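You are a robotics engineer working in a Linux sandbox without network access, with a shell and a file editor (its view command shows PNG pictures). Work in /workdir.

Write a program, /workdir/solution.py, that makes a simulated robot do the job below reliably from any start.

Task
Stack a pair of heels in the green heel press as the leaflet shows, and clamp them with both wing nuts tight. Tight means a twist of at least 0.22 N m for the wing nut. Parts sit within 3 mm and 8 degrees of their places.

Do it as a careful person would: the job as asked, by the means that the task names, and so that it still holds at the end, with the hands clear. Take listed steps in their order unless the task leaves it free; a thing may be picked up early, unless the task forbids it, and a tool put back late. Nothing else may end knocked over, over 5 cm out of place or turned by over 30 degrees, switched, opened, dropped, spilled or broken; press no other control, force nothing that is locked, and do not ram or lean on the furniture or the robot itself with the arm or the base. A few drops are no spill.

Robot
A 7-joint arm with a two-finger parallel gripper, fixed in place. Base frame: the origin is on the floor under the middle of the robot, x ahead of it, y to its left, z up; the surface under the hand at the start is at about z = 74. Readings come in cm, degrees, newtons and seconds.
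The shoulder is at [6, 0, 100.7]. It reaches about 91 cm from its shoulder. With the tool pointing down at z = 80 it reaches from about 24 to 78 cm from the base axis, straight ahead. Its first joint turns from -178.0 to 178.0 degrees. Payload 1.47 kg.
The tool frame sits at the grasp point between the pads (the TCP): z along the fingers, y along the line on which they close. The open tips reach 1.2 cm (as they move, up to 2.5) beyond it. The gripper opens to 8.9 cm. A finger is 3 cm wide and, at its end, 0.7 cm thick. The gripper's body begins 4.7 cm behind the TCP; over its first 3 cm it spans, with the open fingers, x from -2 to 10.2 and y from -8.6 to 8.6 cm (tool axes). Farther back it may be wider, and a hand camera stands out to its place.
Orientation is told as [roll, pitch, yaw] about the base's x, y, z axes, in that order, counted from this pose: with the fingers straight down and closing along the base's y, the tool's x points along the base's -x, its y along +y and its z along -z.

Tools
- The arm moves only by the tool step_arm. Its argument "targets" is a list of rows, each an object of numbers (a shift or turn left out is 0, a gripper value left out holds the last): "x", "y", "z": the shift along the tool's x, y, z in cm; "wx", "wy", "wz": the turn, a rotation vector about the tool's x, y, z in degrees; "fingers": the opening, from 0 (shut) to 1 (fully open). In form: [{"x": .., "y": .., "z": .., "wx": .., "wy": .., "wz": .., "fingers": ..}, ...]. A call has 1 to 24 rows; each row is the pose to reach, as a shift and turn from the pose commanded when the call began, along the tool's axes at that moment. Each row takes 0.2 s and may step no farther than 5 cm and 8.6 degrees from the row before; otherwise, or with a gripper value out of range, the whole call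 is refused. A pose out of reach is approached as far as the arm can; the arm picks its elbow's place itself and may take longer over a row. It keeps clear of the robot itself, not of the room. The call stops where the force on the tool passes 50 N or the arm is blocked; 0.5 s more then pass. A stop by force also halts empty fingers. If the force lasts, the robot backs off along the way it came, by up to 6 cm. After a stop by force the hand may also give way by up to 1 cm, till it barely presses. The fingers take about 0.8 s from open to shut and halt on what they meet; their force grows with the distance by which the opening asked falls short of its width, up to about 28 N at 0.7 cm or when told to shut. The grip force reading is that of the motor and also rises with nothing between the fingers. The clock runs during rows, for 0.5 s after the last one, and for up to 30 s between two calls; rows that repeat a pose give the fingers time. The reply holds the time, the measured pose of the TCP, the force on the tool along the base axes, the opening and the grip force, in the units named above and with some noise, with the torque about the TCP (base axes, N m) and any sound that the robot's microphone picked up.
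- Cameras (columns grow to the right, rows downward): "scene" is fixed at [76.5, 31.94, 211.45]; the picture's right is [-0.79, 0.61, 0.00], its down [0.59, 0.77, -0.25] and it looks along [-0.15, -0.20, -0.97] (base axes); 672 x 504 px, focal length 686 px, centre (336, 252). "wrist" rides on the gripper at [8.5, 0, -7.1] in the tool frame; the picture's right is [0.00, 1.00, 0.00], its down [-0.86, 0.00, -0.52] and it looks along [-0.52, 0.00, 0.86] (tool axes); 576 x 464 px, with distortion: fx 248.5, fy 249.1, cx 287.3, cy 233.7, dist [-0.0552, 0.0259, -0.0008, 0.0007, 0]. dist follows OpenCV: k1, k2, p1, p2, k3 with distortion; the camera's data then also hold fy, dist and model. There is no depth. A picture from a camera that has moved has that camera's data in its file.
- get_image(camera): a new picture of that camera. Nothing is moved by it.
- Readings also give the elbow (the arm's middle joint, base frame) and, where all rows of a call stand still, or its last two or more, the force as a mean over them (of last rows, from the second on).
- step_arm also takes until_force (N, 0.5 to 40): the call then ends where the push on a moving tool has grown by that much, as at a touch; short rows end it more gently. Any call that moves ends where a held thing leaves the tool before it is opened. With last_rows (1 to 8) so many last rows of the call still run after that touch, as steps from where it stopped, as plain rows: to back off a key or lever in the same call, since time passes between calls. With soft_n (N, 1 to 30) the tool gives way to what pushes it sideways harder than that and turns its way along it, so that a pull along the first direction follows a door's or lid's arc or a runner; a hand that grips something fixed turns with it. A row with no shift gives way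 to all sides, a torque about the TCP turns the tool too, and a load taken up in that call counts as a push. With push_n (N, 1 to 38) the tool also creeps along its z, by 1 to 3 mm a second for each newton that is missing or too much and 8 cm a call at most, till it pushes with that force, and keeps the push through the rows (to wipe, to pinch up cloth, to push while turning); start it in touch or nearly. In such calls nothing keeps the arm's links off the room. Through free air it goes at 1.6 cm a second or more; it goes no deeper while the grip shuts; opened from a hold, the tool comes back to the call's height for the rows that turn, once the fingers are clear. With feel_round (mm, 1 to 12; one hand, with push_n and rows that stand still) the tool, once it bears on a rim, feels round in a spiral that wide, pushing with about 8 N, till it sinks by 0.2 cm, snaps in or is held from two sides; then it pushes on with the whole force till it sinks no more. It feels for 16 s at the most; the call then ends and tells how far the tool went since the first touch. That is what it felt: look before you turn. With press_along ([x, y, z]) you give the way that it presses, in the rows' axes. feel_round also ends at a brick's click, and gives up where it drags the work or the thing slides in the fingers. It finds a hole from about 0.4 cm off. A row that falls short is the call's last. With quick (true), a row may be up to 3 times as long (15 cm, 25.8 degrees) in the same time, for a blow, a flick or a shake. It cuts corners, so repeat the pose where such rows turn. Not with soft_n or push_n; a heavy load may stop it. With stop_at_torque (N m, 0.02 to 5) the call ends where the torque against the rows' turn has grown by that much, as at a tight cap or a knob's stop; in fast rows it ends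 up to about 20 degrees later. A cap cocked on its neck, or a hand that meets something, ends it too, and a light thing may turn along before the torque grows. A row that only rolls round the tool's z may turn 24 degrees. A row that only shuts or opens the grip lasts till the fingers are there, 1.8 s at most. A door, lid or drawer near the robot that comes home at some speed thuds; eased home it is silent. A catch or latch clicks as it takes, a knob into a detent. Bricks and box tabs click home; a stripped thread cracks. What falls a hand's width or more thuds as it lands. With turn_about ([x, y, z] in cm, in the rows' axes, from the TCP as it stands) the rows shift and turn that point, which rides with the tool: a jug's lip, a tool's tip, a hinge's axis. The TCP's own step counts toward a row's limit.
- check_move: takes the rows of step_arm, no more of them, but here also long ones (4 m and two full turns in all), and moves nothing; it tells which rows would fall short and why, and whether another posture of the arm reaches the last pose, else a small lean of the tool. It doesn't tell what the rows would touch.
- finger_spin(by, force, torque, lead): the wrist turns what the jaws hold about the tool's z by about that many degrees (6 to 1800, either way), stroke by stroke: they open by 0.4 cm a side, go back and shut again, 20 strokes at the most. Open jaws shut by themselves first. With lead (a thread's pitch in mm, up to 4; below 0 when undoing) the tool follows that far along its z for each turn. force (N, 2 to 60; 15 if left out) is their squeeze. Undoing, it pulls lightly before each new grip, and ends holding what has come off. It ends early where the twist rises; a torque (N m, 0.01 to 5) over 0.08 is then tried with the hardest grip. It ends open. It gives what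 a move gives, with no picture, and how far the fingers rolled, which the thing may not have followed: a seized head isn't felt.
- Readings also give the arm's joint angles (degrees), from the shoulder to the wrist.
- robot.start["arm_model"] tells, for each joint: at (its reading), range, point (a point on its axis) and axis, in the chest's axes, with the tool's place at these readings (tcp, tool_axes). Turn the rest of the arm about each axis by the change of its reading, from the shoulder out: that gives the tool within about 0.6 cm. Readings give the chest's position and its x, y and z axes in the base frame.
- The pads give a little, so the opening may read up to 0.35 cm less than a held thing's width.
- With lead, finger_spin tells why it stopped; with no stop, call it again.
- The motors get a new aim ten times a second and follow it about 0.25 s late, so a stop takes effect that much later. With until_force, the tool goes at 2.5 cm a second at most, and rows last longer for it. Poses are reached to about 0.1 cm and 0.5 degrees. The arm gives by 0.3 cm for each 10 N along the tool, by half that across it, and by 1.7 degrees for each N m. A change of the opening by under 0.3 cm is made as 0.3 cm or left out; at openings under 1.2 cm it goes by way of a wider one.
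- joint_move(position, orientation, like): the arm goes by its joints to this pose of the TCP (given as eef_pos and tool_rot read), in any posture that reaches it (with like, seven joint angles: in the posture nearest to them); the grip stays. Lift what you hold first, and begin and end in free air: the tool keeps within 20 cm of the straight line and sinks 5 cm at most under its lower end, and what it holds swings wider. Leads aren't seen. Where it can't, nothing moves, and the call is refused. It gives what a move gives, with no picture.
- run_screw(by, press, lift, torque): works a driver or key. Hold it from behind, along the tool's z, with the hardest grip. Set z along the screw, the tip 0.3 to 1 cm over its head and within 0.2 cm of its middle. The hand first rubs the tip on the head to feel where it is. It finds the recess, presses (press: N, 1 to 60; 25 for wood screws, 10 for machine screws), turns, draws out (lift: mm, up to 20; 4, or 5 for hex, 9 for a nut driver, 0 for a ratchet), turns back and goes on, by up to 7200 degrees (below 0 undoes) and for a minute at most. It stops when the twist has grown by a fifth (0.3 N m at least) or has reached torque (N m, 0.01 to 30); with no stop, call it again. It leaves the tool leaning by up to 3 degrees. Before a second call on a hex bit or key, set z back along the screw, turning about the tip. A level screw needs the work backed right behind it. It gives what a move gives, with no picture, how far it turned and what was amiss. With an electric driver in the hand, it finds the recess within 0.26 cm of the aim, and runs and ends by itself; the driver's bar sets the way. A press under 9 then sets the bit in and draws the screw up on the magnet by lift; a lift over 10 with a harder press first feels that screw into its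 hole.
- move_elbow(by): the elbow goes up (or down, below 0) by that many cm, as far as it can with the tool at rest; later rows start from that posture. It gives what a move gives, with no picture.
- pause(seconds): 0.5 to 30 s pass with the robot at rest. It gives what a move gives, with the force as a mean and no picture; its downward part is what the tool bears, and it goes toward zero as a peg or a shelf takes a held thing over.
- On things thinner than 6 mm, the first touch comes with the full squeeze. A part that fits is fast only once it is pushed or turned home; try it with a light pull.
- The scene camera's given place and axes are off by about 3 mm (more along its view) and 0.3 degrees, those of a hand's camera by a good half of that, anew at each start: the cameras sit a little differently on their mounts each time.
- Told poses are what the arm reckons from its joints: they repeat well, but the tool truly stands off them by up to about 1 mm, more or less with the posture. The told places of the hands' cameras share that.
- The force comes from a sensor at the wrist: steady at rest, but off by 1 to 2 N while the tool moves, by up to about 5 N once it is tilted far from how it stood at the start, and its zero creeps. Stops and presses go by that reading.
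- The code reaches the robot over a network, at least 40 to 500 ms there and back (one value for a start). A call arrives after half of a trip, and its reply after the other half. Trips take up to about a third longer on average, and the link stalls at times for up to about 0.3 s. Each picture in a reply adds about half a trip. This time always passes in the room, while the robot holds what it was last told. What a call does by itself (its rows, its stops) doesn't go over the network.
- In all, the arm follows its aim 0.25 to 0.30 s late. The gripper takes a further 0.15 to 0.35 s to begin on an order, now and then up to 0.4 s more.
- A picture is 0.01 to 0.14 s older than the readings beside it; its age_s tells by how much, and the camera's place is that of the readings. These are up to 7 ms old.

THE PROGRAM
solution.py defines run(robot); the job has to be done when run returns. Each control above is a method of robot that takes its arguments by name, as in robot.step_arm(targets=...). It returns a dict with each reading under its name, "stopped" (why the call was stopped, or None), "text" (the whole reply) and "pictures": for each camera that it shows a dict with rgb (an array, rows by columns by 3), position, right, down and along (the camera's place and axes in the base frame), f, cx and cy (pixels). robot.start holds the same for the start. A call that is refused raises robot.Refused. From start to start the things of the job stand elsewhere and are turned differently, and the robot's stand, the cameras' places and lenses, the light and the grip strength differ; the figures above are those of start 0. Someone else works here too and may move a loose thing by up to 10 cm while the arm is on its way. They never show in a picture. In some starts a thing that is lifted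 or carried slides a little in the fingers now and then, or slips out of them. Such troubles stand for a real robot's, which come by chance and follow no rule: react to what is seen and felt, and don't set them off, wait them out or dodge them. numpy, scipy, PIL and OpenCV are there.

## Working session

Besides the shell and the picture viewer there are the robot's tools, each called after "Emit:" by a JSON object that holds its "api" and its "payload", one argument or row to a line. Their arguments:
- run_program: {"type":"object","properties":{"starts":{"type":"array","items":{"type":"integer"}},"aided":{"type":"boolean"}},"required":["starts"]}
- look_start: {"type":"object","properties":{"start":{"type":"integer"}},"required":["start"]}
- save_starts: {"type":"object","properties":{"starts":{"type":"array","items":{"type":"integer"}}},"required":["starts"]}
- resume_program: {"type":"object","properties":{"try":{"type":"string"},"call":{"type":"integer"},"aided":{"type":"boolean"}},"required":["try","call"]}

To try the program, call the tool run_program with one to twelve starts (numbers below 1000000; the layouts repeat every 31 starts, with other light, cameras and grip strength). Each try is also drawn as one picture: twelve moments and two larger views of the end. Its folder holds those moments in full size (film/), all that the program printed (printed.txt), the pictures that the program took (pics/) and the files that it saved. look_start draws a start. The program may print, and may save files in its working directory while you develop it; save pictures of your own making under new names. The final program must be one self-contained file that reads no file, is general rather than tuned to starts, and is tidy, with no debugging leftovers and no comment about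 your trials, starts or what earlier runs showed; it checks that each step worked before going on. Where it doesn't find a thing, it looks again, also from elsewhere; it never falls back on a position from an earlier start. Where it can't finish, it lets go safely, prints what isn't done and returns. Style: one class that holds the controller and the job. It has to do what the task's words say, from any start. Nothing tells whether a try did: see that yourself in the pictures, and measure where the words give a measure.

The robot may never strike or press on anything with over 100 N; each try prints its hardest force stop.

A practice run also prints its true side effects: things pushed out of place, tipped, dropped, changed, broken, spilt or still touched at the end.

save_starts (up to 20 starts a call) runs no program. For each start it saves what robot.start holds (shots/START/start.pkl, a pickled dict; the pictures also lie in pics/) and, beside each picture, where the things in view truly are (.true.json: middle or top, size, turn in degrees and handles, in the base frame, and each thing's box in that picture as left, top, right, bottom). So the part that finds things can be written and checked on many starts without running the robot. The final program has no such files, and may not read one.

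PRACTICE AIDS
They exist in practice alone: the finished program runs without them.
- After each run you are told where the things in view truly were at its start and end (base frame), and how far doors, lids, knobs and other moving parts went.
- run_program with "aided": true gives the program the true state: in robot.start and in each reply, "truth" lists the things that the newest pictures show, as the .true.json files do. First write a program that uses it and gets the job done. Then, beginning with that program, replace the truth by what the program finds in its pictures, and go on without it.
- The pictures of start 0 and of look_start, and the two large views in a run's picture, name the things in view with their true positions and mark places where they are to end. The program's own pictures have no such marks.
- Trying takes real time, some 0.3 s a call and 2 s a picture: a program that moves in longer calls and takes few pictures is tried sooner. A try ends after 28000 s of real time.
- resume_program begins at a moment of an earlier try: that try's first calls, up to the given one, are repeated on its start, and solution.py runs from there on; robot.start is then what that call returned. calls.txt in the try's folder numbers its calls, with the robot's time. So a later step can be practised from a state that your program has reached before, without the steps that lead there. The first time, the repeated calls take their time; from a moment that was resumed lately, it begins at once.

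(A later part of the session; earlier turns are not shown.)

```bash
cd /workdir && cat src/c_vision.py src/d_finding.py
```

```text
# ----------------------------------------------------------------------------- vision

TO_TONES = np.array([[1 / 3, 1, 0], [1 / 3, -1, 1], [1 / 3, 0, -1]], np.float32)


def make_view(picture, mount=None, tool=None, opening=None):
    """A picture with its camera. For the wrist camera the gripper's own image is masked.

    `tones` holds the logarithms of brightness, of red over green and of green over blue,
    each counted from that of the bench.
    """
    rgb = np.asarray(picture["rgb"], np.float32)
    axes = np.c_[picture["right"], picture["down"], picture["along"]]
    told = frame(Rotation.from_matrix(axes).as_matrix(), picture["position"])
    view = SimpleNamespace(
        rgb=rgb, tones=np.log(rgb + 8) @ TO_TONES, told=told, tool=tool,
        eye=told if mount is None else told @ mount,
        focal=np.array([picture["f"], picture.get("fy") or picture["f"]]),
        centre=np.array([picture["cx"], picture["cy"]]),
        lens=np.zeros(5) if picture.get("dist") is None else np.array(picture["dist"]),
        usable=np.zeros(rgb.shape[:2], np.uint8))
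    view.usable[2:-2, 2:-2] = 1
    if tool is not None:
        view.usable[int(project(view, carry(tool, [2.0, 0, -4.7]))[1]) - 22:] = 0
        for piece in finger_pieces(opening):
            hide(view, carry(tool, piece))
    view.tones -= bench_tones(view)
    return view


def bench_tones(view):
    """The usual tones of the wooden bench in a picture."""
    tones = cv2.blur(view.tones, (5, 5))[::4, ::4][view.usable[::4, ::4] > 0]
    usual = np.array([np.median(tones[:, 0]), 0.15, 0.27])
    for spread, share in ((0.13, 75), (0.09, 75), (0.06, 50), (0.05, 50)):
        wooden = (abs(tones - usual) < (0.45 if share == 50 else 2, spread, spread)).all(1)
        if wooden.sum() > 50:
            usual = np.r_[np.percentile(tones[wooden, 0], share), np.median(tones[wooden, 1:], 0)]
    return usual.astype(np.float32)


def project(view, points):
    local = (points - view.eye[:3, 3]) @ view.eye[:3, :3]
    depth = np.maximum(local[..., 2], 0.5)
    x, y = np.clip(local[..., 0] / depth, -3, 3), np.clip(local[..., 1] / depth, -3, 3)
    k1, k2, p1, p2, k3 = view.lens
    r2 = x * x + y * y
    gain = 1 + r2 * (k1 + r2 * (k2 + r2 * k3))
    bent = np.stack([x * gain + 2 * p1 * x * y + p2 * (r2 + 2 * x * x),
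                     y * gain + p1 * (r2 + 2 * y * y) + 2 * p2 * x * y], -1)
    return bent * view.focal + view.centre


def hide(view, points):
    """Mark the image of a convex body as not to be used."""
    few = points[::len(points) // 13 + 1]
    points = np.r_[points, np.linspace(few[None], few[:, None], 9).reshape(-1, 3)]
    local = carry(inverse(view.eye), points)
    points = points[np.linalg.norm(local[:, :2], axis=1) < 2.8 * local[:, 2]]
    if len(points) > 2:
        hull = cv2.convexHull(project(view, points).round().astype(np.int32))
        cv2.fillConvexPoly(view.usable, hull, 0)
        cv2.polylines(view.usable, [hull], True, 0, 5)


def hide_thing(view, kind, pose, margin=0.0):
    for piece in MODELS[kind].pieces:
        points = carry(pose, piece)
        hide(view, points + margin * unit((points - points.mean(0)) * (1, 1, 0)))


def copy(view):
    """The same view with a mask of its own."""
    return SimpleNamespace(**{**vars(view), "usable": view.usable.copy()})


def sample(image, pixels, how=cv2.INTER_LINEAR):
    """Image values at an array of pixel positions; zero outside the image."""
    pixels = np.asarray(pixels, np.float32)
    rows = pixels.reshape(-1, pixels.shape[-2], 2)
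    return cv2.remap(image, rows, None, how).reshape(pixels.shape[:-1] + image.shape[2:])


def in_sight(view, points):
    return sample(view.usable, project(view, points), cv2.INTER_NEAREST) > 0


def plan_view(view, centre, half, cell):
    """The picture as seen from straight above, on the level plane through `centre`."""
    count = int(round(half / cell))
    steps = np.arange(-count, count + 1) * cell
    points = np.asarray(centre) + np.stack(np.broadcast_arrays(steps, steps[:, None], 0.0), -1)
    pixels = project(view, points)
    per_cell = cell * view.focal[0] / (view.eye[2, 3] - centre[2])
    tones = cv2.GaussianBlur(view.tones, (0, 0), max(0.4 * per_cell, 0.4))
    return sample(tones, pixels), sample(view.usable, pixels, cv2.INTER_NEAREST) > 0, points


def silhouette(pieces, eye):
    """Samples along the outline of a group of convex pieces, as seen from `eye`."""
    ahead = unit(-eye)
    side = unit(np.cross(ahead, UP + (0.13, 0.07, 0)))
    axes = np.c_[side, np.cross(side, ahead), ahead]

    def flatten(points):
        local = (points - eye) @ axes
        return local[:, :2] / local[:, 2:] * np.linalg.norm(eye)

    hulls = [ConvexHull(flatten(piece)) for piece in pieces]
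    rims = []
    for piece, hull in zip(pieces, hulls):
        rim = trace(piece[hull.vertices], 0.15, facing=-ahead)
        for other in hulls:
            if other is not hull:
                depth = flatten(rim[:, :3]) @ other.equations[:, :2].T + other.equations[:, 2]
                rim = rim[depth.max(1) > 0.06]
        rims.append(rim)
    return np.concatenate(rims)


def visible_edges(view, kind, pose):
    """The edge samples of a thing that face the camera, in the thing's own frame."""
    model = MODELS[kind]
    eye = carry(inverse(pose), view.eye[:3, 3])
    facing = (unit(eye - model.edges[:, :3]) * model.edges[:, 6:9]).sum(1)
    if kind == NUT:
        return np.r_[silhouette(model.pieces, eye), model.edges[facing > 0.4]]
    return model.edges[facing > 0.1]


def find_edges(view, points, tangents, styles, reach):
    """Search across each predicted edge: its pixel normal, the offset found and the contrast."""
    pixels = project(view, points)
    along = unit(project(view, points + 0.02 * tangents) - pixels)
    normals = np.c_[-along[:, 1], along[:, 0]]
    steps = np.arange(-np.ceil(reach) - 2, np.ceil(reach) + 2.1, 0.5)
    lines = pixels[:, None] + steps[:, None] * normals[:, None]
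    colours = sum(sample(view.rgb, lines + k * along[:, None]) for k in (-0.8, 0, 0.8)) / 3
    scale = colours.mean((1, 2))[:, None] + 25
    rise = colours[:, 5:-3] - colours[:, 3:-5]
    grey = colours.mean(2)
    contrast = np.sqrt(rise.mean(2) ** 2 + 6 * rise.var(2))
    contrast = np.where(styles[:, None] == HOLE, rise.mean(2), contrast)
    ridge = grey[:, 4:-4] - (grey[:, :-8] + grey[:, 8:]) / 2
    contrast = np.where(styles[:, None] == LINE, ridge, contrast) / scale
    steps = steps[4:-4]
    before, here, after = contrast[:, :-2], contrast[:, 1:-1], contrast[:, 2:]
    peaks = np.where((here >= before) & (here > after), np.maximum(here, 0), 0)
    best = (np.sqrt(peaks) * np.exp(-(steps[1:-1] / reach) ** 2)).argmax(1)
    pick = np.arange(len(best)), best
    bulge = np.minimum(before[pick] + after[pick] - 2 * here[pick], -1e-9)
    offsets = steps[1:-1][best] + np.clip(0.25 * (before[pick] - after[pick]) / bulge, -0.3, 0.3)
    return normals, offsets, peaks[pick]


def measure_edges(view, kind, pose, reach):
    """Edge points in sight, their offsets, contrasts, pixels per cm of shift and styles."""
    edges = visible_edges(view, kind, pose)
    edges = edges[in_sight(view, carry(pose, edges[:, :3]))] if len(edges) else edges
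    if len(edges) < 8:
        return None
    points = carry(pose, edges[:, :3])
    normals, offsets, contrast = find_edges(view, points, edges[:, 3:6] @ pose[:3, :3].T,
                                            edges[:, 9], reach)
    moved = project(view, points[:, None] + 0.01 * np.eye(3)) - project(view, points)[:, None]
    return points, offsets, contrast, np.einsum("nij,nj->ni", moved, normals) * 100, edges[:, 9]


def fit(views, kind, pose, spread, axes=np.eye(3), reaches=(5, 3.5, 2.5, 2, 2), mount_spread=None):
    """Move a thing's pose until its edges lie on those in the pictures.

    `spread` tells how far each shift and turn, along `axes`, may be off beforehand.
    With `mount_spread` the camera's place on the wrist is fitted too and set in the views.
    """
    spreads = np.r_[spread, np.zeros(6) if mount_spread is None else mount_spread] + 1e-5
    values = np.zeros(12)
    pivot = frame(axes, pose[:3, 3])
    if mount_spread is not None:
        values[6:] = untwist(inverse(views[0].told) @ views[0].eye)
    current = pose
    for reach in reaches:
        rows, offsets, weights = [], [], []
        for view in views:
            measured = measure_edges(view, kind, current, reach)
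            if measured is None:
                continue
            points, offset, contrast, slope, _ = measured
            about_thing = np.radians(np.cross(points - current[:3, 3], slope))
            about_eye = np.radians(np.cross(points - view.eye[:3, 3], slope))
            rows.append(np.c_[slope @ axes, about_thing @ axes,
                              -slope @ view.eye[:3, :3], -about_eye @ view.eye[:3, :3]])
            offsets.append(offset)
            weights.append(contrast ** 2 / (contrast ** 2 + 0.06 ** 2))
        if not rows:
            break
        rows, offsets, weights = map(np.concatenate, (rows, offsets, weights))
        step = np.zeros(12)
        for tolerance in (reach, reach / 2, reach / 4, reach / 5):
            trust = weights / (1 + ((offsets - rows @ step) / tolerance) ** 2) ** 2
            step = np.linalg.solve((rows.T * trust) @ rows + np.diag(spreads ** -2),
                                   (rows.T * trust) @ offsets - values / spreads ** 2)
        values += step
        current = pivot @ twist(values[:6]) @ inverse(pivot) @ pose
        if mount_spread is not None:
            for view in views:
                view.eye = view.told @ twist(values[6:])
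    return current


def support(view, kind, pose, style=None):
    """The share of a thing's edges in sight that the picture bears out, and the share in sight."""
    measured = measure_edges(view, kind, pose, 2.5)
    if measured is None:
        return 0.0, 0.0
    _, offsets, contrast, _, styles = measured
    agree = np.clip(contrast / 0.05 - 0.3, 0, 1) * np.exp(-offsets ** 2)
    all_styles = visible_edges(view, kind, pose)[:, 9]
    if style is not None:
        agree, all_styles = agree[styles == style], all_styles[all_styles == style]
    return agree.sum() / max(len(agree), 1), len(agree) / max(len(all_styles), 1)


def edge_field(tones, seen):
    """For twelve directions, how clearly an edge runs that way at each cell of a plan view."""
    tones = tones * np.array([1, 1.6, 1.6], np.float32)
    dx, dy = (cv2.Sobel(tones, cv2.CV_32F, *order, scale=0.125) for order in ((1, 0), (0, 1)))
    xx, yy, xy = (dx * dx).sum(2), (dy * dy).sum(2), (dx * dy).sum(2)
    gain = cv2.erode(seen.astype(np.uint8), np.ones((3, 3))) / (xx + yy + np.float32(0.05 ** 2))
    return [((yy - xx) * np.float32(np.cos(angle)) - xy * np.float32(2 * np.sin(angle))) * gain
            for angle in np.radians(np.arange(0, 360, 30))]


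def sweep(field, cell, outlines, margin):
    """Slide outlines (points and tangents) over an edge field: best score and outline per cell."""
    size = field[0].shape[0] - 2 * margin
    best, which = np.full((size, size), -1, np.float32), np.zeros((size, size), int)
    for index, (points, tangents) in enumerate(outlines):
        cells = np.clip(np.round(points[:, :2] / cell).astype(int), -margin, margin) + margin
        ways = np.round(np.degrees(np.arctan2(tangents[:, 1], tangents[:, 0])) / 15).astype(int)
        total = np.zeros((size, size), np.float32)
        for (column, row), way in zip(cells.tolist(), (ways % 12).tolist()):
            total += field[way][row:row + size, column:column + size]
        total /= len(cells)
        which[total > best] = index
        best = np.maximum(best, total)
    return best, which


def summits(score, least, spacing, count):
    """Rows and columns of the highest local maxima of a score map."""
    top = cv2.dilate(score, np.ones((2 * spacing + 1,) * 2))
    rows, columns = np.nonzero((score >= top) & (score > least))
    return [(rows[i], columns[i]) for i in np.argsort(-score[rows, columns])[:count]]


# ---------------------------------------------------------------------------- finding

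def ramp(values, zero, one):
    return np.clip((values - zero) / (one - zero), 0, 1)


def spot_press(view):
    """Likely poses of the press, best first: green patches of its size and shape."""
    cell = 0.5
    tones, seen, points = plan_view(view, (30, 0, BENCH_Z + PLATE_TOP), 80, cell)
    green = ramp(tones[..., 1], -0.19, -0.29) * ramp(tones[..., 2], -0.38, -0.3)
    green = np.where(seen, green, 0).astype(np.float32)
    middle = (len(green) - 1) / 2
    best, best_yaw = np.zeros_like(green), np.zeros_like(green)
    for yaw in range(0, 180, 3):
        aligned = cv2.getRotationMatrix2D((middle, middle), yaw, 1)
        turned = cv2.warpAffine(green, aligned, green.shape)
        inner, outer = (cv2.boxFilter(turned, -1, size, normalize=False)
                        for size in ((51, 19), (59, 27)))
        score = cv2.warpAffine((2 * inner - outer) / (51 * 19), aligned, green.shape,
                               flags=cv2.WARP_INVERSE_MAP | cv2.INTER_LINEAR)
        best_yaw[score > best] = yaw
        best = np.maximum(best, score)
    return [(best[at], shift(*points[at][:2], BENCH_Z) @ turn(Z, best_yaw[at]))
            for at in summits(best, 0.25, 20, 3)]


def confirm_press(view, guess):
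    """The press's pose, the right way round, if its white heel outlines show near the guess."""
    poses = [fit([view], PRESS, guess @ shift(x, y) @ turn(Z, yaw), (1, 1, 0.05, 0, 0, 3),
                 reaches=(7, 5, 3.5, 2.5, 2))
             for x, y, yaw in product((0, -1, 1), (0, -1, 1), (0, 180))]
    best = max(poses, key=lambda pose: support(view, PRESS, pose)[0])
    return best if support(view, PRESS, best)[0] > 0.5 else None


def spot_leaflets(views, press):
    """Poses of the cards that stand behind the press: paper within an outline, none round it."""
    lower = np.linspace(-19, 19, 12)[:, None] * (1, 0, 0) + (0, 0, 0.7)
    slope = np.array([0, 0.5, 0.866])
    side = np.linspace(1, 16, 8)[:, None] * slope + (21, 0, 0.7)
    rims = [(lower, 0.9 * slope), (side, (-0.9, 0, 0)), (side * (-1, 1, 1), (0.9, 0, 0))]
    places = box(np.arange(-80, 30, 0.75), np.arange(9, 30, 0.75), (0,))
    papers = [(ramp(tones[..., 2], -0.1, -0.18) * ramp(tones[..., 0], -0.9, -0.6))
              for tones in (cv2.GaussianBlur(view.tones, (0, 0), 1.2) for view in views)]
    rated = []
    for yaw in range(-9, 10, 3):
        score = np.zeros(len(places))
        for rim, inward in rims:
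            total = count = 0
            inner, outer = (carry(press, places[:, None] + carry(turn(Z, yaw), points))
                            for points in (rim + inward, rim - inward))
            for view, paper in zip(views, papers):
                inner_at, outer_at = project(view, inner), project(view, outer)
                seen = sample(view.usable, inner_at) * sample(view.usable, outer_at)
                total += (seen * (sample(paper, inner_at) - sample(paper, outer_at))).sum(1)
                count += seen.sum(1, dtype=float)
            score += total / (count + 3)
        rated += [(score[i], press @ shift(*places[i]) @ turn(Z, yaw))
                  for i in np.nonzero(score > 0.8)[0]]
    found = []
    for score, pose in sorted(rated, key=lambda entry: -entry[0]):
        if all(apart(pose, other) > 41 for other in found):
            found.append(fit(views, LEAFLET, pose, (0.7, 0.7, 0.2, 0, 0, 2)))
    return found


def outline_places(view, kinds, centre, half, height, yaws, cell, least, count):
    """Poses at which the top face of one of the kinds, at that height, matches the edges."""
    margin = int(max(np.linalg.norm(MODELS[kind].outline, axis=1).max() for kind in kinds) / cell)
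    tones, seen, points = plan_view(view, (*centre[:2], height), half + (margin + 1) * cell, cell)
    tried = list(product(kinds, yaws))
    outlines = [(carry(turn(Z, yaw), MODELS[kind].top[::2, :3]),
                 carry(turn(Z, yaw), MODELS[kind].top[::2, 3:6])) for kind, yaw in tried]
    score, which = sweep(edge_field(tones, seen), cell, outlines, margin + 1)
    places = []
    for row, column in summits(score, least, int(1.5 / cell), count):
        kind, yaw = tried[which[row, column]]
        x, y, _ = points[row + margin + 1, column + margin + 1]
        places.append(shift(x, y, height - MODELS[kind].thickness) @ turn(Z, yaw))
    return places


def face_tones(view, kind, pose):
    """The tones of a flat part's top face, its brightness counted from the bench round it."""
    model = MODELS[kind]
    rim = model.top[:, :3]
    inward = np.cross(UP, model.top[:, 3:6])
    face = carry(pose, np.r_[rim + 0.45 * inward, rim + 0.8 * inward])
    ring = carry(pose, np.r_[rim - 1.6 * inward, rim - 2.6 * inward, rim - 3.6 * inward])
    face, ring = (sample(view.tones, project(view, points))[in_sight(view, points)]
                  for points in (face, ring))
    if len(face) < 10:
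        return np.full(3, 9.0)
    bench = ring[(abs(ring[:, 1:]) < 0.09).all(1), 0]
    return np.median(face, 0) - (np.median(bench) if len(bench) > 10 else 0, 0, 0)


def colour_gap(tones, kind):
    return np.linalg.norm((tones - MODELS[kind].colour) / (0.35, 0.12, 0.13))


def sighting(view, kind, pose):
    """A part as one picture shows it; `trust` tells how well, and how much of it, is seen."""
    agree, seen = support(view, kind, pose)
    if kind == NUT:
        sound = agree > 0.45 and brass_overlap(view, pose) > 0.55
    else:
        holes, holes_seen = support(view, kind, pose, HOLE)
        sound = (agree > (0.55 if kind in LAYERS else 0.68) and holes > 0.35 and holes_seen > 0.4
                 and colour_gap(face_tones(view, kind, pose), kind) < 2.4)
    return SimpleNamespace(kind=kind, pose=pose, views=[view], agree=agree, seen=seen,
                           trust=agree * seen if sound and seen > 0.5 else 0.0)


def settle_flat(views, kind, pose):
    """Fit a flat part as lying level, or as propped up on something if that fits clearly better."""
    reaches = (6, 5, 3.5, 2.5, 2, 2)
    flat = fit(views, kind, pose, (0.5, 0.5, 0.05, 0, 0, 8), reaches=reaches)
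    propped = fit(views, kind, flat, (0.5, 0.5, 0.7, 4, 6, 3), flat[:3, :3], reaches)
    gain = np.mean([support(v, kind, propped)[0] - support(v, kind, flat)[0] for v in views])
    return propped if gain > (0.02 if kind == CAUL else 0.1) else flat


def spot_bars(view, kind, centre, half, bottoms):
    found = [sighting(view, kind, settle_flat([view], kind, pose)) for bottom in bottoms
             for pose in outline_places(view, [kind], centre, half, bottom + MODELS[kind].thickness,
                                        range(0, 180, 2), 0.25, 0.35, 3)
             if colour_gap(face_tones(view, kind, pose), kind) < 3]
    return sorted((part for part in found if part.trust), key=lambda part: -part.trust)[:1]


def spot_layers(view, centre, half, bottom):
    found = []
    for pose in outline_places(view, LAYERS, centre, half, bottom + LAYER_THICKNESS,
                               range(0, 360, 15), 0.2, 0.38, 25):
        tones = face_tones(view, LAYERS[-1], pose)
        kind = min(LAYERS, key=lambda kind: colour_gap(tones, kind))
        if colour_gap(tones, kind) < 2.6 and all(apart(pose, part.pose) > 3 for part in found):
            part = sighting(view, kind, settle_flat([view], kind, pose))
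            if part.trust:
                found.append(part)
    return found


def brass(view):
    """How much each pixel looks like brass."""
    if not hasattr(view, "brass"):
        _, red, yellow = np.moveaxis(cv2.GaussianBlur(view.tones, (0, 0), 0.7), 2, 0)
        likeness = ramp(yellow - 0.9 * red, 0.17, 0.3) * ramp(yellow, 0.15, 0.3)
        view.brass = cv2.morphologyEx(likeness, cv2.MORPH_CLOSE, np.ones((3, 3)))
    return view.brass * view.usable


def nut_image(view, pose, corner, size):
    image = np.zeros((size, size), np.uint8)
    for piece in MODELS[NUT].pieces:
        pixels = (project(view, carry(pose, piece)) - corner) * 16
        cv2.fillConvexPoly(image, cv2.convexHull(pixels.astype(np.int32)), 1, shift=4)
    return image


def nut_window(view, pose):
    """Corner and size of a square of the picture round a nut."""
    middle = carry(pose, (0, 0, 1.1))
    half = int(3.6 * view.focal[0] / ((middle - view.eye[:3, 3]) @ view.eye[:3, 2]).clip(5))
    return project(view, middle).round() - half, 2 * half + 1


def cut_out(image, corner, size):
    return cv2.warpAffine(image, np.c_[np.eye(2), -corner], (size, size))


def brass_overlap(view, pose):
    window = nut_window(view, pose)
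    drawn = nut_image(view, pose, *window) * cut_out(view.usable, *window)
    seen = cut_out(brass(view), *window)
    return (drawn * seen).sum() / max(np.maximum(drawn, seen).sum(), 1)


def on_level(view, pixel, height):
    """The point at a given height that shows at a pixel."""
    ray = cv2.undistortPoints(np.array([[(pixel - view.centre) / view.focal]]), np.eye(3),
                              view.lens)[0, 0]
    ray = view.eye[:3, :3] @ np.r_[ray, 1]
    return view.eye[:3, 3] + ray * (height - view.eye[2, 3]) / min(ray[2], -1e-3)


UPRIGHT = np.eye(4)
ON_ITS_SIDE = shift(0, 1.15, HUB_RADIUS) @ turn(X, 90)
WINGS_DOWN = shift(0, 0.33, 0) @ turn(X, 121) @ shift(0, HUB_RADIUS, -HUB_HEIGHT)
NUT_RESTS = (UPRIGHT, ON_ITS_SIDE, WINGS_DOWN, ON_ITS_SIDE @ turn(Z, 18),
             ON_ITS_SIDE @ turn(Z, -18))


def under_nut(pose):
    """The level frame under a nut's middle, from which its rests are counted."""
    x, y, _ = carry(pose, (0, 0, 1.15))
    bottom = min(carry(pose, piece)[:, 2].min() for piece in MODELS[NUT].pieces)
    if tilt(pose) < 45:
        return shift(x, y, bottom) @ turn(Z, heading(pose))
    return shift(x, y, bottom) @ turn(Z, np.degrees(np.arctan2(pose[0, 2], -pose[1, 2])))


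def settle_nut(views, unders):
    """The pose that fits best among all the ways in which a nut may rest on some frames."""
    poses = [fit(views, NUT, under @ rest, (0.4, 0.4, 0.05, 0, 0, 10))
             for under, rest in product(unders, NUT_RESTS)]
    return max(poses, key=lambda pose: sum(support(view, NUT, pose)[0] for view in views))


def spot_nuts(view, centre, half, bottom):
    _, _, stats, middles = cv2.connectedComponentsWithStats((brass(view) > 0.5).astype(np.uint8))
    found = []
    for area, middle in zip(stats[1:, cv2.CC_STAT_AREA], middles[1:]):
        x, y, _ = point = on_level(view, middle, bottom + 1)
        size = area * ((point - view.eye[:3, 3]) @ view.eye[:3, 2] / view.focal[0]) ** 2
        if not 1.8 < size < 14 or abs(point[:2] - centre[:2]).max() > half:
            continue
        unders = []
        for rest in NUT_RESTS[:3]:
            poses = []
            for yaw in range(0, 360, 15):
                pose = shift(x, y, bottom) @ turn(Z, yaw) @ rest
                corner, width = nut_window(view, pose)
                drawn = np.argwhere(nut_image(view, pose, corner, width)).mean(0)[::-1] + corner
                poses.append(shift(*(point - on_level(view, drawn, bottom + 1))) @ pose)
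            unders.append(max(poses, key=lambda pose: brass_overlap(view, pose)) @ inverse(rest))
        part = sighting(view, NUT, settle_nut([view], unders))
        if part.trust and all(apart(part.pose, other.pose) > 2 for other in found):
            found.append(part)
    return found


def sharpness(part):
    """How good a sighting is: much of the part seen, and from near by."""
    if not part.views:
        return 0.0
    return part.trust / np.linalg.norm(part.views[-1].eye[:3, 3] - part.pose[:3, 3])


def better_of(old, new):
    """What to believe of a part that is sighted again near its known place."""
    view, sharper = new.views[-1], max(old, new, key=sharpness)
    if old.kind not in LAYERS and old.views:
        views = old.views[-2:] + [view]
        if old.kind == NUT:
            pose = settle_nut(views, [under_nut(old.pose), under_nut(new.pose)])
        else:
            pose = settle_flat(views, old.kind, sharper.pose)
        both = sighting(view, old.kind, pose)
        if both.trust and both.agree > new.agree - 0.15:
            both.trust, both.views = max(old.trust, new.trust), views
            return both
    return new if sharpness(new) > 0.8 * sharpness(old) or apart(old.pose, new.pose) > 0.8 else old


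def lingers(view, part):
    """Whether a part's colour still shows at its known place."""
    if part.kind == NUT:
        return brass_overlap(view, part.pose) > 0.3
    return colour_gap(face_tones(view, part.kind, part.pose), part.kind) < 1.1


def looks_bare(tones, seen):
    """The cells of a plan view that have the bench's colour and no sharp edge."""
    slope = np.hypot(*(cv2.Sobel(tones[..., 0], cv2.CV_32F, *order, scale=0.125)
                       for order in ((1, 0), (0, 1))))
    odd = ((abs(tones[..., 1:]) > 0.085).any(2) | (slope > 0.11)) & seen
    odd = cv2.morphologyEx(odd.astype(np.uint8), cv2.MORPH_CLOSE, np.ones((3, 3)))
    return cv2.morphologyEx(odd, cv2.MORPH_OPEN, np.ones((3, 3))) == 0


def fit_in_hand(view, kind, tool, grip):
    """The pose of a held part and how well the picture bears it out."""
    pads = tool @ shift(z=1.9)
    best = 0.0, tool @ grip
    for slide, sink, swing in sorted(product((0, -0.6, 0.6), (0, 0.6, -0.6), (0, -18, 18)),
                                     key=np.count_nonzero):
        guess = pads @ shift(slide, 0, sink) @ turn(Y, swing) @ inverse(pads) @ tool @ grip
        pose = fit([view], kind, guess, (0.4, 0.2, 0.15, 2, 4, 5), tool[:3, :3],
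                   (12, 9, 6, 4, 3, 2.5, 2))
        agree, seen = support(view, kind, pose)
        if agree > best[0] and seen > 0.2:
            best = agree, pose
        if best[0] > 0.7:
            break
    return best[1], best[0]
```

```bash
cd /workdir && ls runs | tail -8; grep -vE "#[0-9]+ (join|pict|step)" runs/026_start31/log.txt | cut -c1-170 | head -190
```

```text
022_start9
023_start9
024_start9
025_start9
026_start31
026_start34
026_start36
026_start48
press (51.88 -6.49 74.01 y179.9 t0.0) mount [-0.03  0.04 -0.09 -0.11  0.04  0.02] leaflets ['(51.79 -24.87 73.99 y-180.0 t0.0)']
known ['wood', 'pres', 'dark', 'dark', 'pale', 'pale', 'oxbl', 'tan ', 'tan ', 'rubb', 'rubb', 'wing', 'oxbl', 'wing'] rack (53.50 -16.96 74.00 y175.9 t0.0)
FETCH dark lift at call 20 cpu 24
  grasp dark lift (27.47 -17.10 73.98 y72.7 t0.0) tool y-107 lean 0 span 5.8 open 7.3 cost -5 final True err [-0.11  0.08 -0.02] yaw 73/73.0 tilt 0/0
    grip dark lift [-0.01 -0.52  2.29] up [-0.  0. -1.] x [-1.   -0.01  0.  ] shift 0.10 final True agree 0.88 err [-0.03  0.17 -0.06] yaw 73/73.0 tilt 0/0
    grip dark lift [-0.06 -0.57  2.29] up [-0.01  0.01 -1.  ] x [-1.   -0.    0.01] shift 0.08 final True agree 0.88 err [-0.18 -0.07 -0.03] yaw 180/-180.0 tilt 1/0
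  feel [-0.16, -0.04, -0.05] dz -3.75 
FETCH dark lift at call 40 cpu 27
  grasp dark lift (76.55 11.23 74.00 y18.4 t0.0) tool y18 lean 0 span 5.8 open 7.3 cost -4 final True err [-0.14 -0.   -0.  ] yaw 18/18.0 tilt 0/0
    grip dark lift [-0.07  0.56  2.24] up [-0.01  0.01 -1.  ] x [ 1.    0.   -0.01] shift 0.12 final True agree 0.87 err [-0.22 -0.1  -0.1 ] yaw 18/18.0 tilt 1/0
    grip dark lift [0.08 0.61 2.17] up [-0.01  0.   -1.  ] x [ 1.    0.   -0.01] shift 0.18 final True agree 0.91 err [ 0.03  0.01 -0.1 ] yaw 180/-180.0 tilt 0/1
    grip dark lift [0.11 0.65 2.19] up [-0.01  0.   -1.  ] x [ 1.   -0.   -0.01] shift 0.07 final True agree 0.92 err [-0.05  0.01 -0.04] yaw -180/-180.0 tilt 0/1
FETCH pale lift at call 64 cpu 30
  grasp pale lift (69.59 -4.26 73.99 y-142.3 t0.0) tool y38 lean 0 span 5.5 open 7.0 cost -10 final True err [-0.13 -0.01 -0.01] yaw -142/-142.0 tilt 0/0
    grip pale lift [ 0.01 -0.48  2.19] up [-0.03  0.   -1.  ] x [-1.    0.01  0.03] shift 0.24 final True agree 0.90 err [-0.09  0.01  0.1 ] yaw -142/-142.0 tilt 2/0
    grip pale lift [-0.   -0.45  2.21] up [-0.03  0.   -1.  ] x [-1.    0.01  0.03] shift 0.04 final True agree 0.90 err [-0.06 -0.06  0.05] yaw -180/180.0 tilt 0/2
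FETCH pale lift at call 88 cpu 33
  grasp pale lift (60.77 13.20 74.00 y-110.5 t0.0) tool y79 lean 0 span 5.8 open 7.3 cost 9 final True err [-0.11 -0.06 -0.  ] yaw -111/-110.0 tilt 0/0
    grip pale lift [-0.03 -0.4   2.27] up [-0.01  0.01 -1.  ] x [-0.99 -0.17  0.01] shift 0.16 final True agree 0.73 err [-0.1  -0.13 -0.03] yaw -110/-109.0 tilt 1/0
    grip pale lift [-0.05 -0.35  2.12] up [-0.04  0.01 -1.  ] x [-0.99 -0.17  0.04] shift 0.27 final True agree 0.85 err [-0.12  0.02  0.08] yaw 180/-179.0 tilt 2/1
    grip pale lift [-0.03 -0.37  2.12] up [-0.03  0.01 -1.  ] x [-0.99 -0.16  0.03] shift 0.05 final True agree 0.87 err [-0.12 -0.05  0.05] yaw -180/-179.0 tilt 0/2
FETCH oxblood lift at call 111 cpu 35
  grasp oxblood lift (25.50 -7.60 73.99 y-115.5 t0.0) tool y-116 lean 12 span 5.2 open 6.7 cost 41 final True err [-0.13  0.07 -0.01] yaw -116/-116.0 tilt 0/0
    grip oxblood lift [-0.53  0.37  2.5 ] up [ 0.16 -0.01 -0.99] x [ 0.99 -0.01  0.16] shift 0.24 final True agree 0.75 err [-0.09  0.12 -0.02] yaw -115/-116.0 tilt 3/0
    grip oxblood lift [-0.45  0.35  2.49] up [ 0.16 -0.01 -0.99] x [ 0.99 -0.01  0.16] shift 0.09 final True agree 0.87 err [-0.03  0.07 -0.01] yaw 180/179.0 tilt 0/3
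FETCH oxblood lift at call 132 cpu 39
  grasp oxblood lift (48.83 18.19 73.98 y56.5 t0.0) tool y-123 lean 0 span 5.2 open 6.7 cost 20 final True err [-0.12 -0.04 -0.02] yaw 57/57.0 tilt 0/0
    grip oxblood lift [-0.08 -0.24  2.34] up [-0.  0. -1.] x [-1.  0.  0.] shift 0.12 final True agree 0.87 err [-0.09  0.09 -0.09] yaw 57/57.0 tilt 1/0
    grip oxblood lift [-0.15 -0.28  2.31] up [-0.01  0.   -1.  ] x [-1.    0.01  0.01] shift 0.12 final True agree 0.90 err [-0.2  -0.03  0.  ] yaw -180/-180.0 tilt 1/1
  feel [-0.07, 0.01, -2.14] dz -2.20 stopped in row 3: it sank and bears again, or is held from t
FETCH tan lift at call 152 cpu 41
  grasp tan lift (32.25 10.54 74.00 y10.6 t0.0) tool y11 lean 0 span 4.9 open 6.4 cost -2 final True err [-0.17 -0.01 -0.  ] yaw 11/11.0 tilt 0/0
MISHAP the fingers met something beside the tan lift
FETCH tan lift at call 160 cpu 43
  grasp tan lift (35.00 5.89 74.00 y11.5 t0.0) tool y12 lean 0 span 4.9 open 6.4 cost -3 final True err [-0.13  0.04 -0.  ] yaw 12/11.0 tilt 0/0
    grip tan lift [-0.08  0.14  2.41] up [-0.02  0.   -1.  ] x [ 1.    0.   -0.02] shift 0.11 final True agree 0.88 err [-0.14 -0.11 -0.04] yaw 11/11.0 tilt 1/0
    grip tan lift [0.04 0.19 2.43] up [-0.02 -0.   -1.  ] x [ 1.    0.   -0.02] shift 0.13 final True agree 0.93 err [-0.04  0.01 -0.04] yaw 180/180.0 tilt 1/1
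FETCH tan lift at call 181 cpu 47
  grasp tan lift (52.66 1.95 73.99 y49.0 t0.0) tool y-121 lean 0 span 5.2 open 6.3 cost 31 final True err [-0.05  0.05 -0.01] yaw 49/49.0 tilt 0/0
    grip tan lift [0.03 0.05 2.39] up [-0.02 -0.   -1.  ] x [-0.99 -0.15  0.02] shift 0.11 final True agree 0.84 err [-0.08  0.   -0.02] yaw 50/50.0 tilt 1/0
    grip tan lift [-0.03 -0.01  2.4 ] up [-0.02 -0.   -1.  ] x [-0.99 -0.16  0.02] shift 0.11 final True agree 0.87 err [-0.19 -0.06  0.03] yaw 179/180.0 tilt 0/1
FETCH rubber top piece at call 202 cpu 49
  grasp rubber top piece (66.96 -12.88 73.99 y-78.8 t0.0) tool y-69 lean 0 span 5.0 open 6.5 cost -1 final True err [-0.09  0.03 -0.01] yaw -79/-78.0 tilt 0/0
    grip rubber top piece [-0.16 -0.01  2.49] up [-0.02  0.01 -1.  ] x [ 0.98  0.19 -0.02] shift 0.26 final True agree 0.78 err [-0.24  0.17 -0.17] yaw -80/-78.0 tilt 1/0
    grip rubber top piece [-0.08 -0.02  2.53] up [-0.01  0.02 -1.  ] x [ 0.98  0.19 -0.01] shift 0.11 final True agree 0.91 err [ 0.09  0.07 -0.17] yaw 179/-179.0 tilt 1/
  feel [0.13, -0.03, -0.08] dz -0.61 
FETCH rubber top piece at call 223 cpu 53
  grasp rubber top piece (40.52 1.24 73.99 y46.9 t0.0) tool y85 lean 0 span 5.4 open 6.9 cost 38 final False err [-0.11 -0.03 -0.01] yaw 47/46.0 tilt 0/0
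    grip rubber top piece [-0.23 -0.39  2.44] up [-0.02 -0.02 -1.  ] x [ 0.76  0.65 -0.03] shift 0.24 final False agree 0.74 err [-0.08 -0.14 -0.07] yaw 45/46.0 tilt 2/1
  set down (32.50 12.50 74.00 y45.0 t0.0)
FETCH rubber top piece at call 241 cpu 57
  grasp rubber top piece (32.58 12.72 73.82 y45.3 t1.1) tool y-135 lean 1 span 4.7 open 6.2 cost -1 final True err [-0.05  0.06 -0.18] yaw 45/46.0 tilt 1/0
    grip rubber top piece [-0.07  0.03  2.49] up [-0.  0. -1.] x [-1.   -0.02  0.  ] shift 0.16 final True agree 0.75 err [ 0.    0.1  -0.11] yaw 44/45.0 tilt 1/0
    grip rubber top piece [-0.22 -0.05  2.51] up [ 0.  0. -1.] x [-1.   -0.01 -0.  ] shift 0.19 final True agree 0.82 err [-0.31 -0.04 -0.19] yaw -179/-179.0 tilt 0/1
    grip rubber top piece [-0.18 -0.03  2.52] up [ 0.    0.01 -1.  ] x [-1.   -0.01 -0.  ] shift 0.05 final True agree 0.83 err [-0.3  -0.05 -0.17] yaw 180/-179.0 tilt 0/
  feel [-0.09, 0.0, -0.63] dz -0.68 stopped in row 3: it sank and bears again, or is held from t
FETCH wooden caul at call 262 cpu 59
  grasp wooden caul (57.74 8.56 74.07 y175.1 t0.2) tool y175 lean 0 span 3.6 open 5.1 cost -4 final True err [-0.06 -0.04  0.07] yaw 175/-5.0 tilt 0/0
    grip wooden caul [-2.07  0.02  3.12] up [-0.01  0.   -1.  ] x [ 1.    0.   -0.01] shift 0.31 final True agree 0.79 err [-0.07 -0.05 -0.09] yaw 175/-5.0 tilt 0/0
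MISHAP the wooden caul slipped out of the fingers
FETCH wooden caul at call 274 cpu 64
  grasp wooden caul (57.63 8.07 74.07 y168.2 t1.0) tool y-12 lean 1 span 3.6 open 5.1 cost -9 final True err [-0.16 -0.03  0.07] yaw 168/-12.0 tilt 1/0
    grip wooden caul [-1.99  0.02  3.05] up [-0.01  0.   -1.  ] x [-1.   -0.    0.01] shift 0.17 final True agree 0.78 err [-0.17 -0.05 -0.03] yaw 168/-12.0 tilt 0/0
    grip wooden caul [-1.95  0.06  3.02] up [-0.01  0.   -1.  ] x [-1.   -0.    0.01] shift 0.07 final True agree 0.79 err [-0.07  0.   -0.02] yaw 180/0.0 tilt 0/0
FETCH pressure bar at call 294 cpu 66
  grasp pressure bar (53.26 -20.28 75.22 y175.6 t0.0) tool y-4 lean 0 span 2.0 open 3.5 cost -9 final True err [-0.14  0.02  0.02] yaw 176/176.0 tilt 0/0
    grip pressure bar [-2.01  0.    2.67] up [ 0.  0. -1.] x [-1. -0. -0.] shift 0.09 final True agree 0.82 err [-0.1   0.02  0.06] yaw 175/176.0 tilt 0/0
    grip pressure bar [-2.02  0.01  2.7 ] up [ 0.  0. -1.] x [-1. -0. -0.] shift 0.05 final True agree 0.86 err [-0.08 -0.05  0.05] yaw -180/-180.0 tilt 0/0
    grip pressure bar [-2.01  0.02  2.7 ] up [ 0.  0. -1.] x [-1. -0. -0.] shift 0.02 final True agree 0.85 err [-0.17 -0.02 -0.03] yaw -180/-180.0 tilt 0/0
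    grip pressure bar [-2.03 -0.01  2.72] up [ 0.  0. -1.] x [-1. -0. -0.] shift 0.05 final True agree 0.85 err [-0.18  0.01  0.04] yaw 180/180.0 tilt 0/0
    grip pressure bar [-2.04  0.02  2.73] up [ 0.  0. -1.] x [-1. -0. -0.] shift 0.03 final True agree 0.85 err [-0.17 -0.01 -0.05] yaw 180/180.0 tilt 0/0
    grip pressure bar [-2.04  0.01  2.74] up [-0.  0. -1.] x [-1. -0.  0.] shift 0.06 final True agree 0.85 err [-0.11 -0.05 -0.06] yaw 180/180.0 tilt 1/1
    grip pressure bar [-2.01  0.02  2.76] up [ 0.  0. -1.] x [-1. -0. -0.] shift 0.06 final True agree 0.85 err [-0.11  0.02  0.01] yaw -180/-179.0 tilt 0/0
FETCH wing nut at call 339 cpu 69
  grasp wing nut (35.16 -14.62 74.91 y-168.3 t90.0) tool y102 lean 10 span 4.4 open 5.9 cost 22 final True err [-0.08  0.01  0.11] yaw -168/-168.0 tilt 90/90
    grip wing nut [-0.58 -0.01  2.  ] up [ 0.99 -0.01 -0.17] x [-0.01 -1.   -0.  ] shift 0.07 final True agree 0.84 err [-0.11  0.02  0.04] yaw -167/-168.0 tilt 90/90
  set down (37.80 -18.61 74.80 y-165.0 t90.0)
FETCH wing nut at call 357 cpu 73
  grasp wing nut (75.78 -15.30 74.88 y-10.0 t90.0) tool y-100 lean 0 span 4.4 open 5.9 cost 43 final True err [-0.12  0.07  0.08] yaw -10/-10.0 tilt 90/90
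    grip wing nut [-0.96  0.09  1.54] up [1.   0.01 0.01] x [ 0.01 -1.   -0.  ] shift 0.18 final True agree 0.83 err [-0.1  -0.04  0.08] yaw -10/-10.0 tilt 90/90
  set down (72.50 -7.50 74.00 y0.0 t0.0)
FETCH wing nut at call 376 cpu 76
  grasp wing nut (72.58 -7.41 74.03 y179.8 t0.0) tool y-0 lean 0 span 1.6 open 3.1 cost -10 final True err [-0.12 -0.01 -0.02] yaw 180/0.0 tilt 0/0
    grip wing nut [0.06 0.02 2.77] up [-0.01  0.01 -1.  ] x [-1.   -0.    0.01] shift 0.13 final True agree 0.74 err [-0.09 -0.02  0.02] yaw -180/0.0 tilt 1/0
    grip wing nut [ 0.24 -0.03  2.74] up [-0.02  0.02 -1.  ] x [-1.   -0.01  0.02] shift 0.20 final True agree 0.81 err [-0.13  0.03  0.02] yaw -32/148.0 tilt 1/1
    grip wing nut [ 0.22 -0.    2.7 ] up [-0.02  0.03 -1.  ] x [-1.   -0.02  0.02] shift 0.08 final True agree 0.85 err [-0.15  0.02  0.06] yaw -32/149.0 tilt 1/2
  feel [-0.03, 0.0, -0.03] dz -0.03 stopped in row 3: it sank and bears again, or is held from t
FETCH wing nut at call 402 cpu 79
  grasp wing nut (37.83 -18.30 75.32 y-165.6 t121.0) tool y104 lean 0 span 4.4 open 5.9 cost 54 final False err [-0.12 -0.04 -0.07] yaw -166/-165.0 tilt 121/120
    grip wing nut [-1.01  0.07  1.16] up [ 0.85 -0.06  0.53] x [-0.07 -1.   -0.01] shift 0.36 final False agree 0.74 err [-0.08 -0.16 -0.11] yaw -162/-165.0 tilt 122/118
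  set down (57.76 4.04 75.33 y-165.0 t121.0)
FETCH wing nut at call 426 cpu 84
  grasp wing nut (57.58 4.19 75.30 y-168.7 t121.0) tool y-79 lean 63 span 4.4 open 5.9 cost 12 final True err [-0.11 -0.04 -0.1 ] yaw -169/-168.0 tilt 121/120
    grip wing nut [0.19 0.1  3.21] up [-0.83  0.02 -0.56] x [0.02 1.   0.  ] shift 0.16 final True agree 0.78 err [-0.17 -0.15 -0.23] yaw -168/-168.0 tilt 119/119
  set down (52.50 12.50 74.00 y-135.0 t0.0)
FETCH wing nut at call 448 cpu 87
  grasp wing nut (52.76 12.48 74.06 y-135.2 t0.0) tool y45 lean 0 span 1.6 open 3.1 cost 20 final True err [-0.14 -0.02  0.01] yaw -135/-135.0 tilt 0/0
    grip wing nut [ 0.03 -0.02  2.78] up [-0.03 -0.01 -1.  ] x [-1.   -0.01  0.03] shift 0.15 final True agree 0.82 err [-0.09 -0.03  0.07] yaw -136/-135.0 tilt 2/0
    grip wing nut [ 0.16 -0.04  2.77] up [-0.03  0.   -1.  ] x [-1.   -0.    0.03] shift 0.14 final True agree 0.83 err [-0.2   0.09  0.09] yaw -35/-36.0 tilt 1/2
  feel [-0.05, 0.02, -0.31] dz -0.34 stopped in row 3: it sank and bears again, or is held from t
  stroke x41 T0.42 gap 0.681->0.616 False
  stroke x41 T0.42 gap 0.616->0.553 False
  stroke x41 T0.42 gap 0.553->0.491 False
  stroke x41 T0.42 gap 0.491->0.428 False
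  stroke x41 T0.42 gap 0.428->0.366 False
  stroke x41 T0.42 gap 0.366->0.304 False
  stroke x41 T0.42 gap 0.304->0.241 False
  stroke x41 T0.42 gap 0.241->0.179 False
  stroke x41 T0.42 gap 0.179->0.116 False
  stroke x41 T0.42 gap 0.116->0.054 False
  stroke x62 T0.42 gap 0.681->0.616 False
  stroke x62 T0.42 gap 0.616->0.553 False
  stroke x62 T0.42 gap 0.553->0.491 False
  stroke x62 T0.42 gap 0.491->0.428 False
  stroke x62 T0.42 gap 0.428->0.366 False
  stroke x62 T0.42 gap 0.366->0.304 False
  stroke x62 T0.42 gap 0.304->0.241 False
  stroke x62 T0.42 gap 0.241->0.179 False
  stroke x62 T0.42 gap 0.179->0.116 False
  stroke x62 T0.42 gap 0.116->0.054 False
  stroke x62 T0.20 gap 0.054->0.033 False
  stroke x41 T0.20 gap 0.054->0.033 False
  stroke x41 T0.20 gap 0.033->0.012 False
  stroke x62 T0.20 gap 0.033->0.022 True
  stroke x62 T0.20 gap 0.022->0.005 True
  stroke x41 T0.20 gap 0.012->0.007 True
  stroke x41 T0.42 gap 0.007->0.002 True
  stroke x62 T0.42 gap 0.005->0.004 True
  stroke x62 T0.42 gap 0.004->0.004 True
  stroke x41 T0.42 gap 0.002->0.002 True
END cpu 92
```

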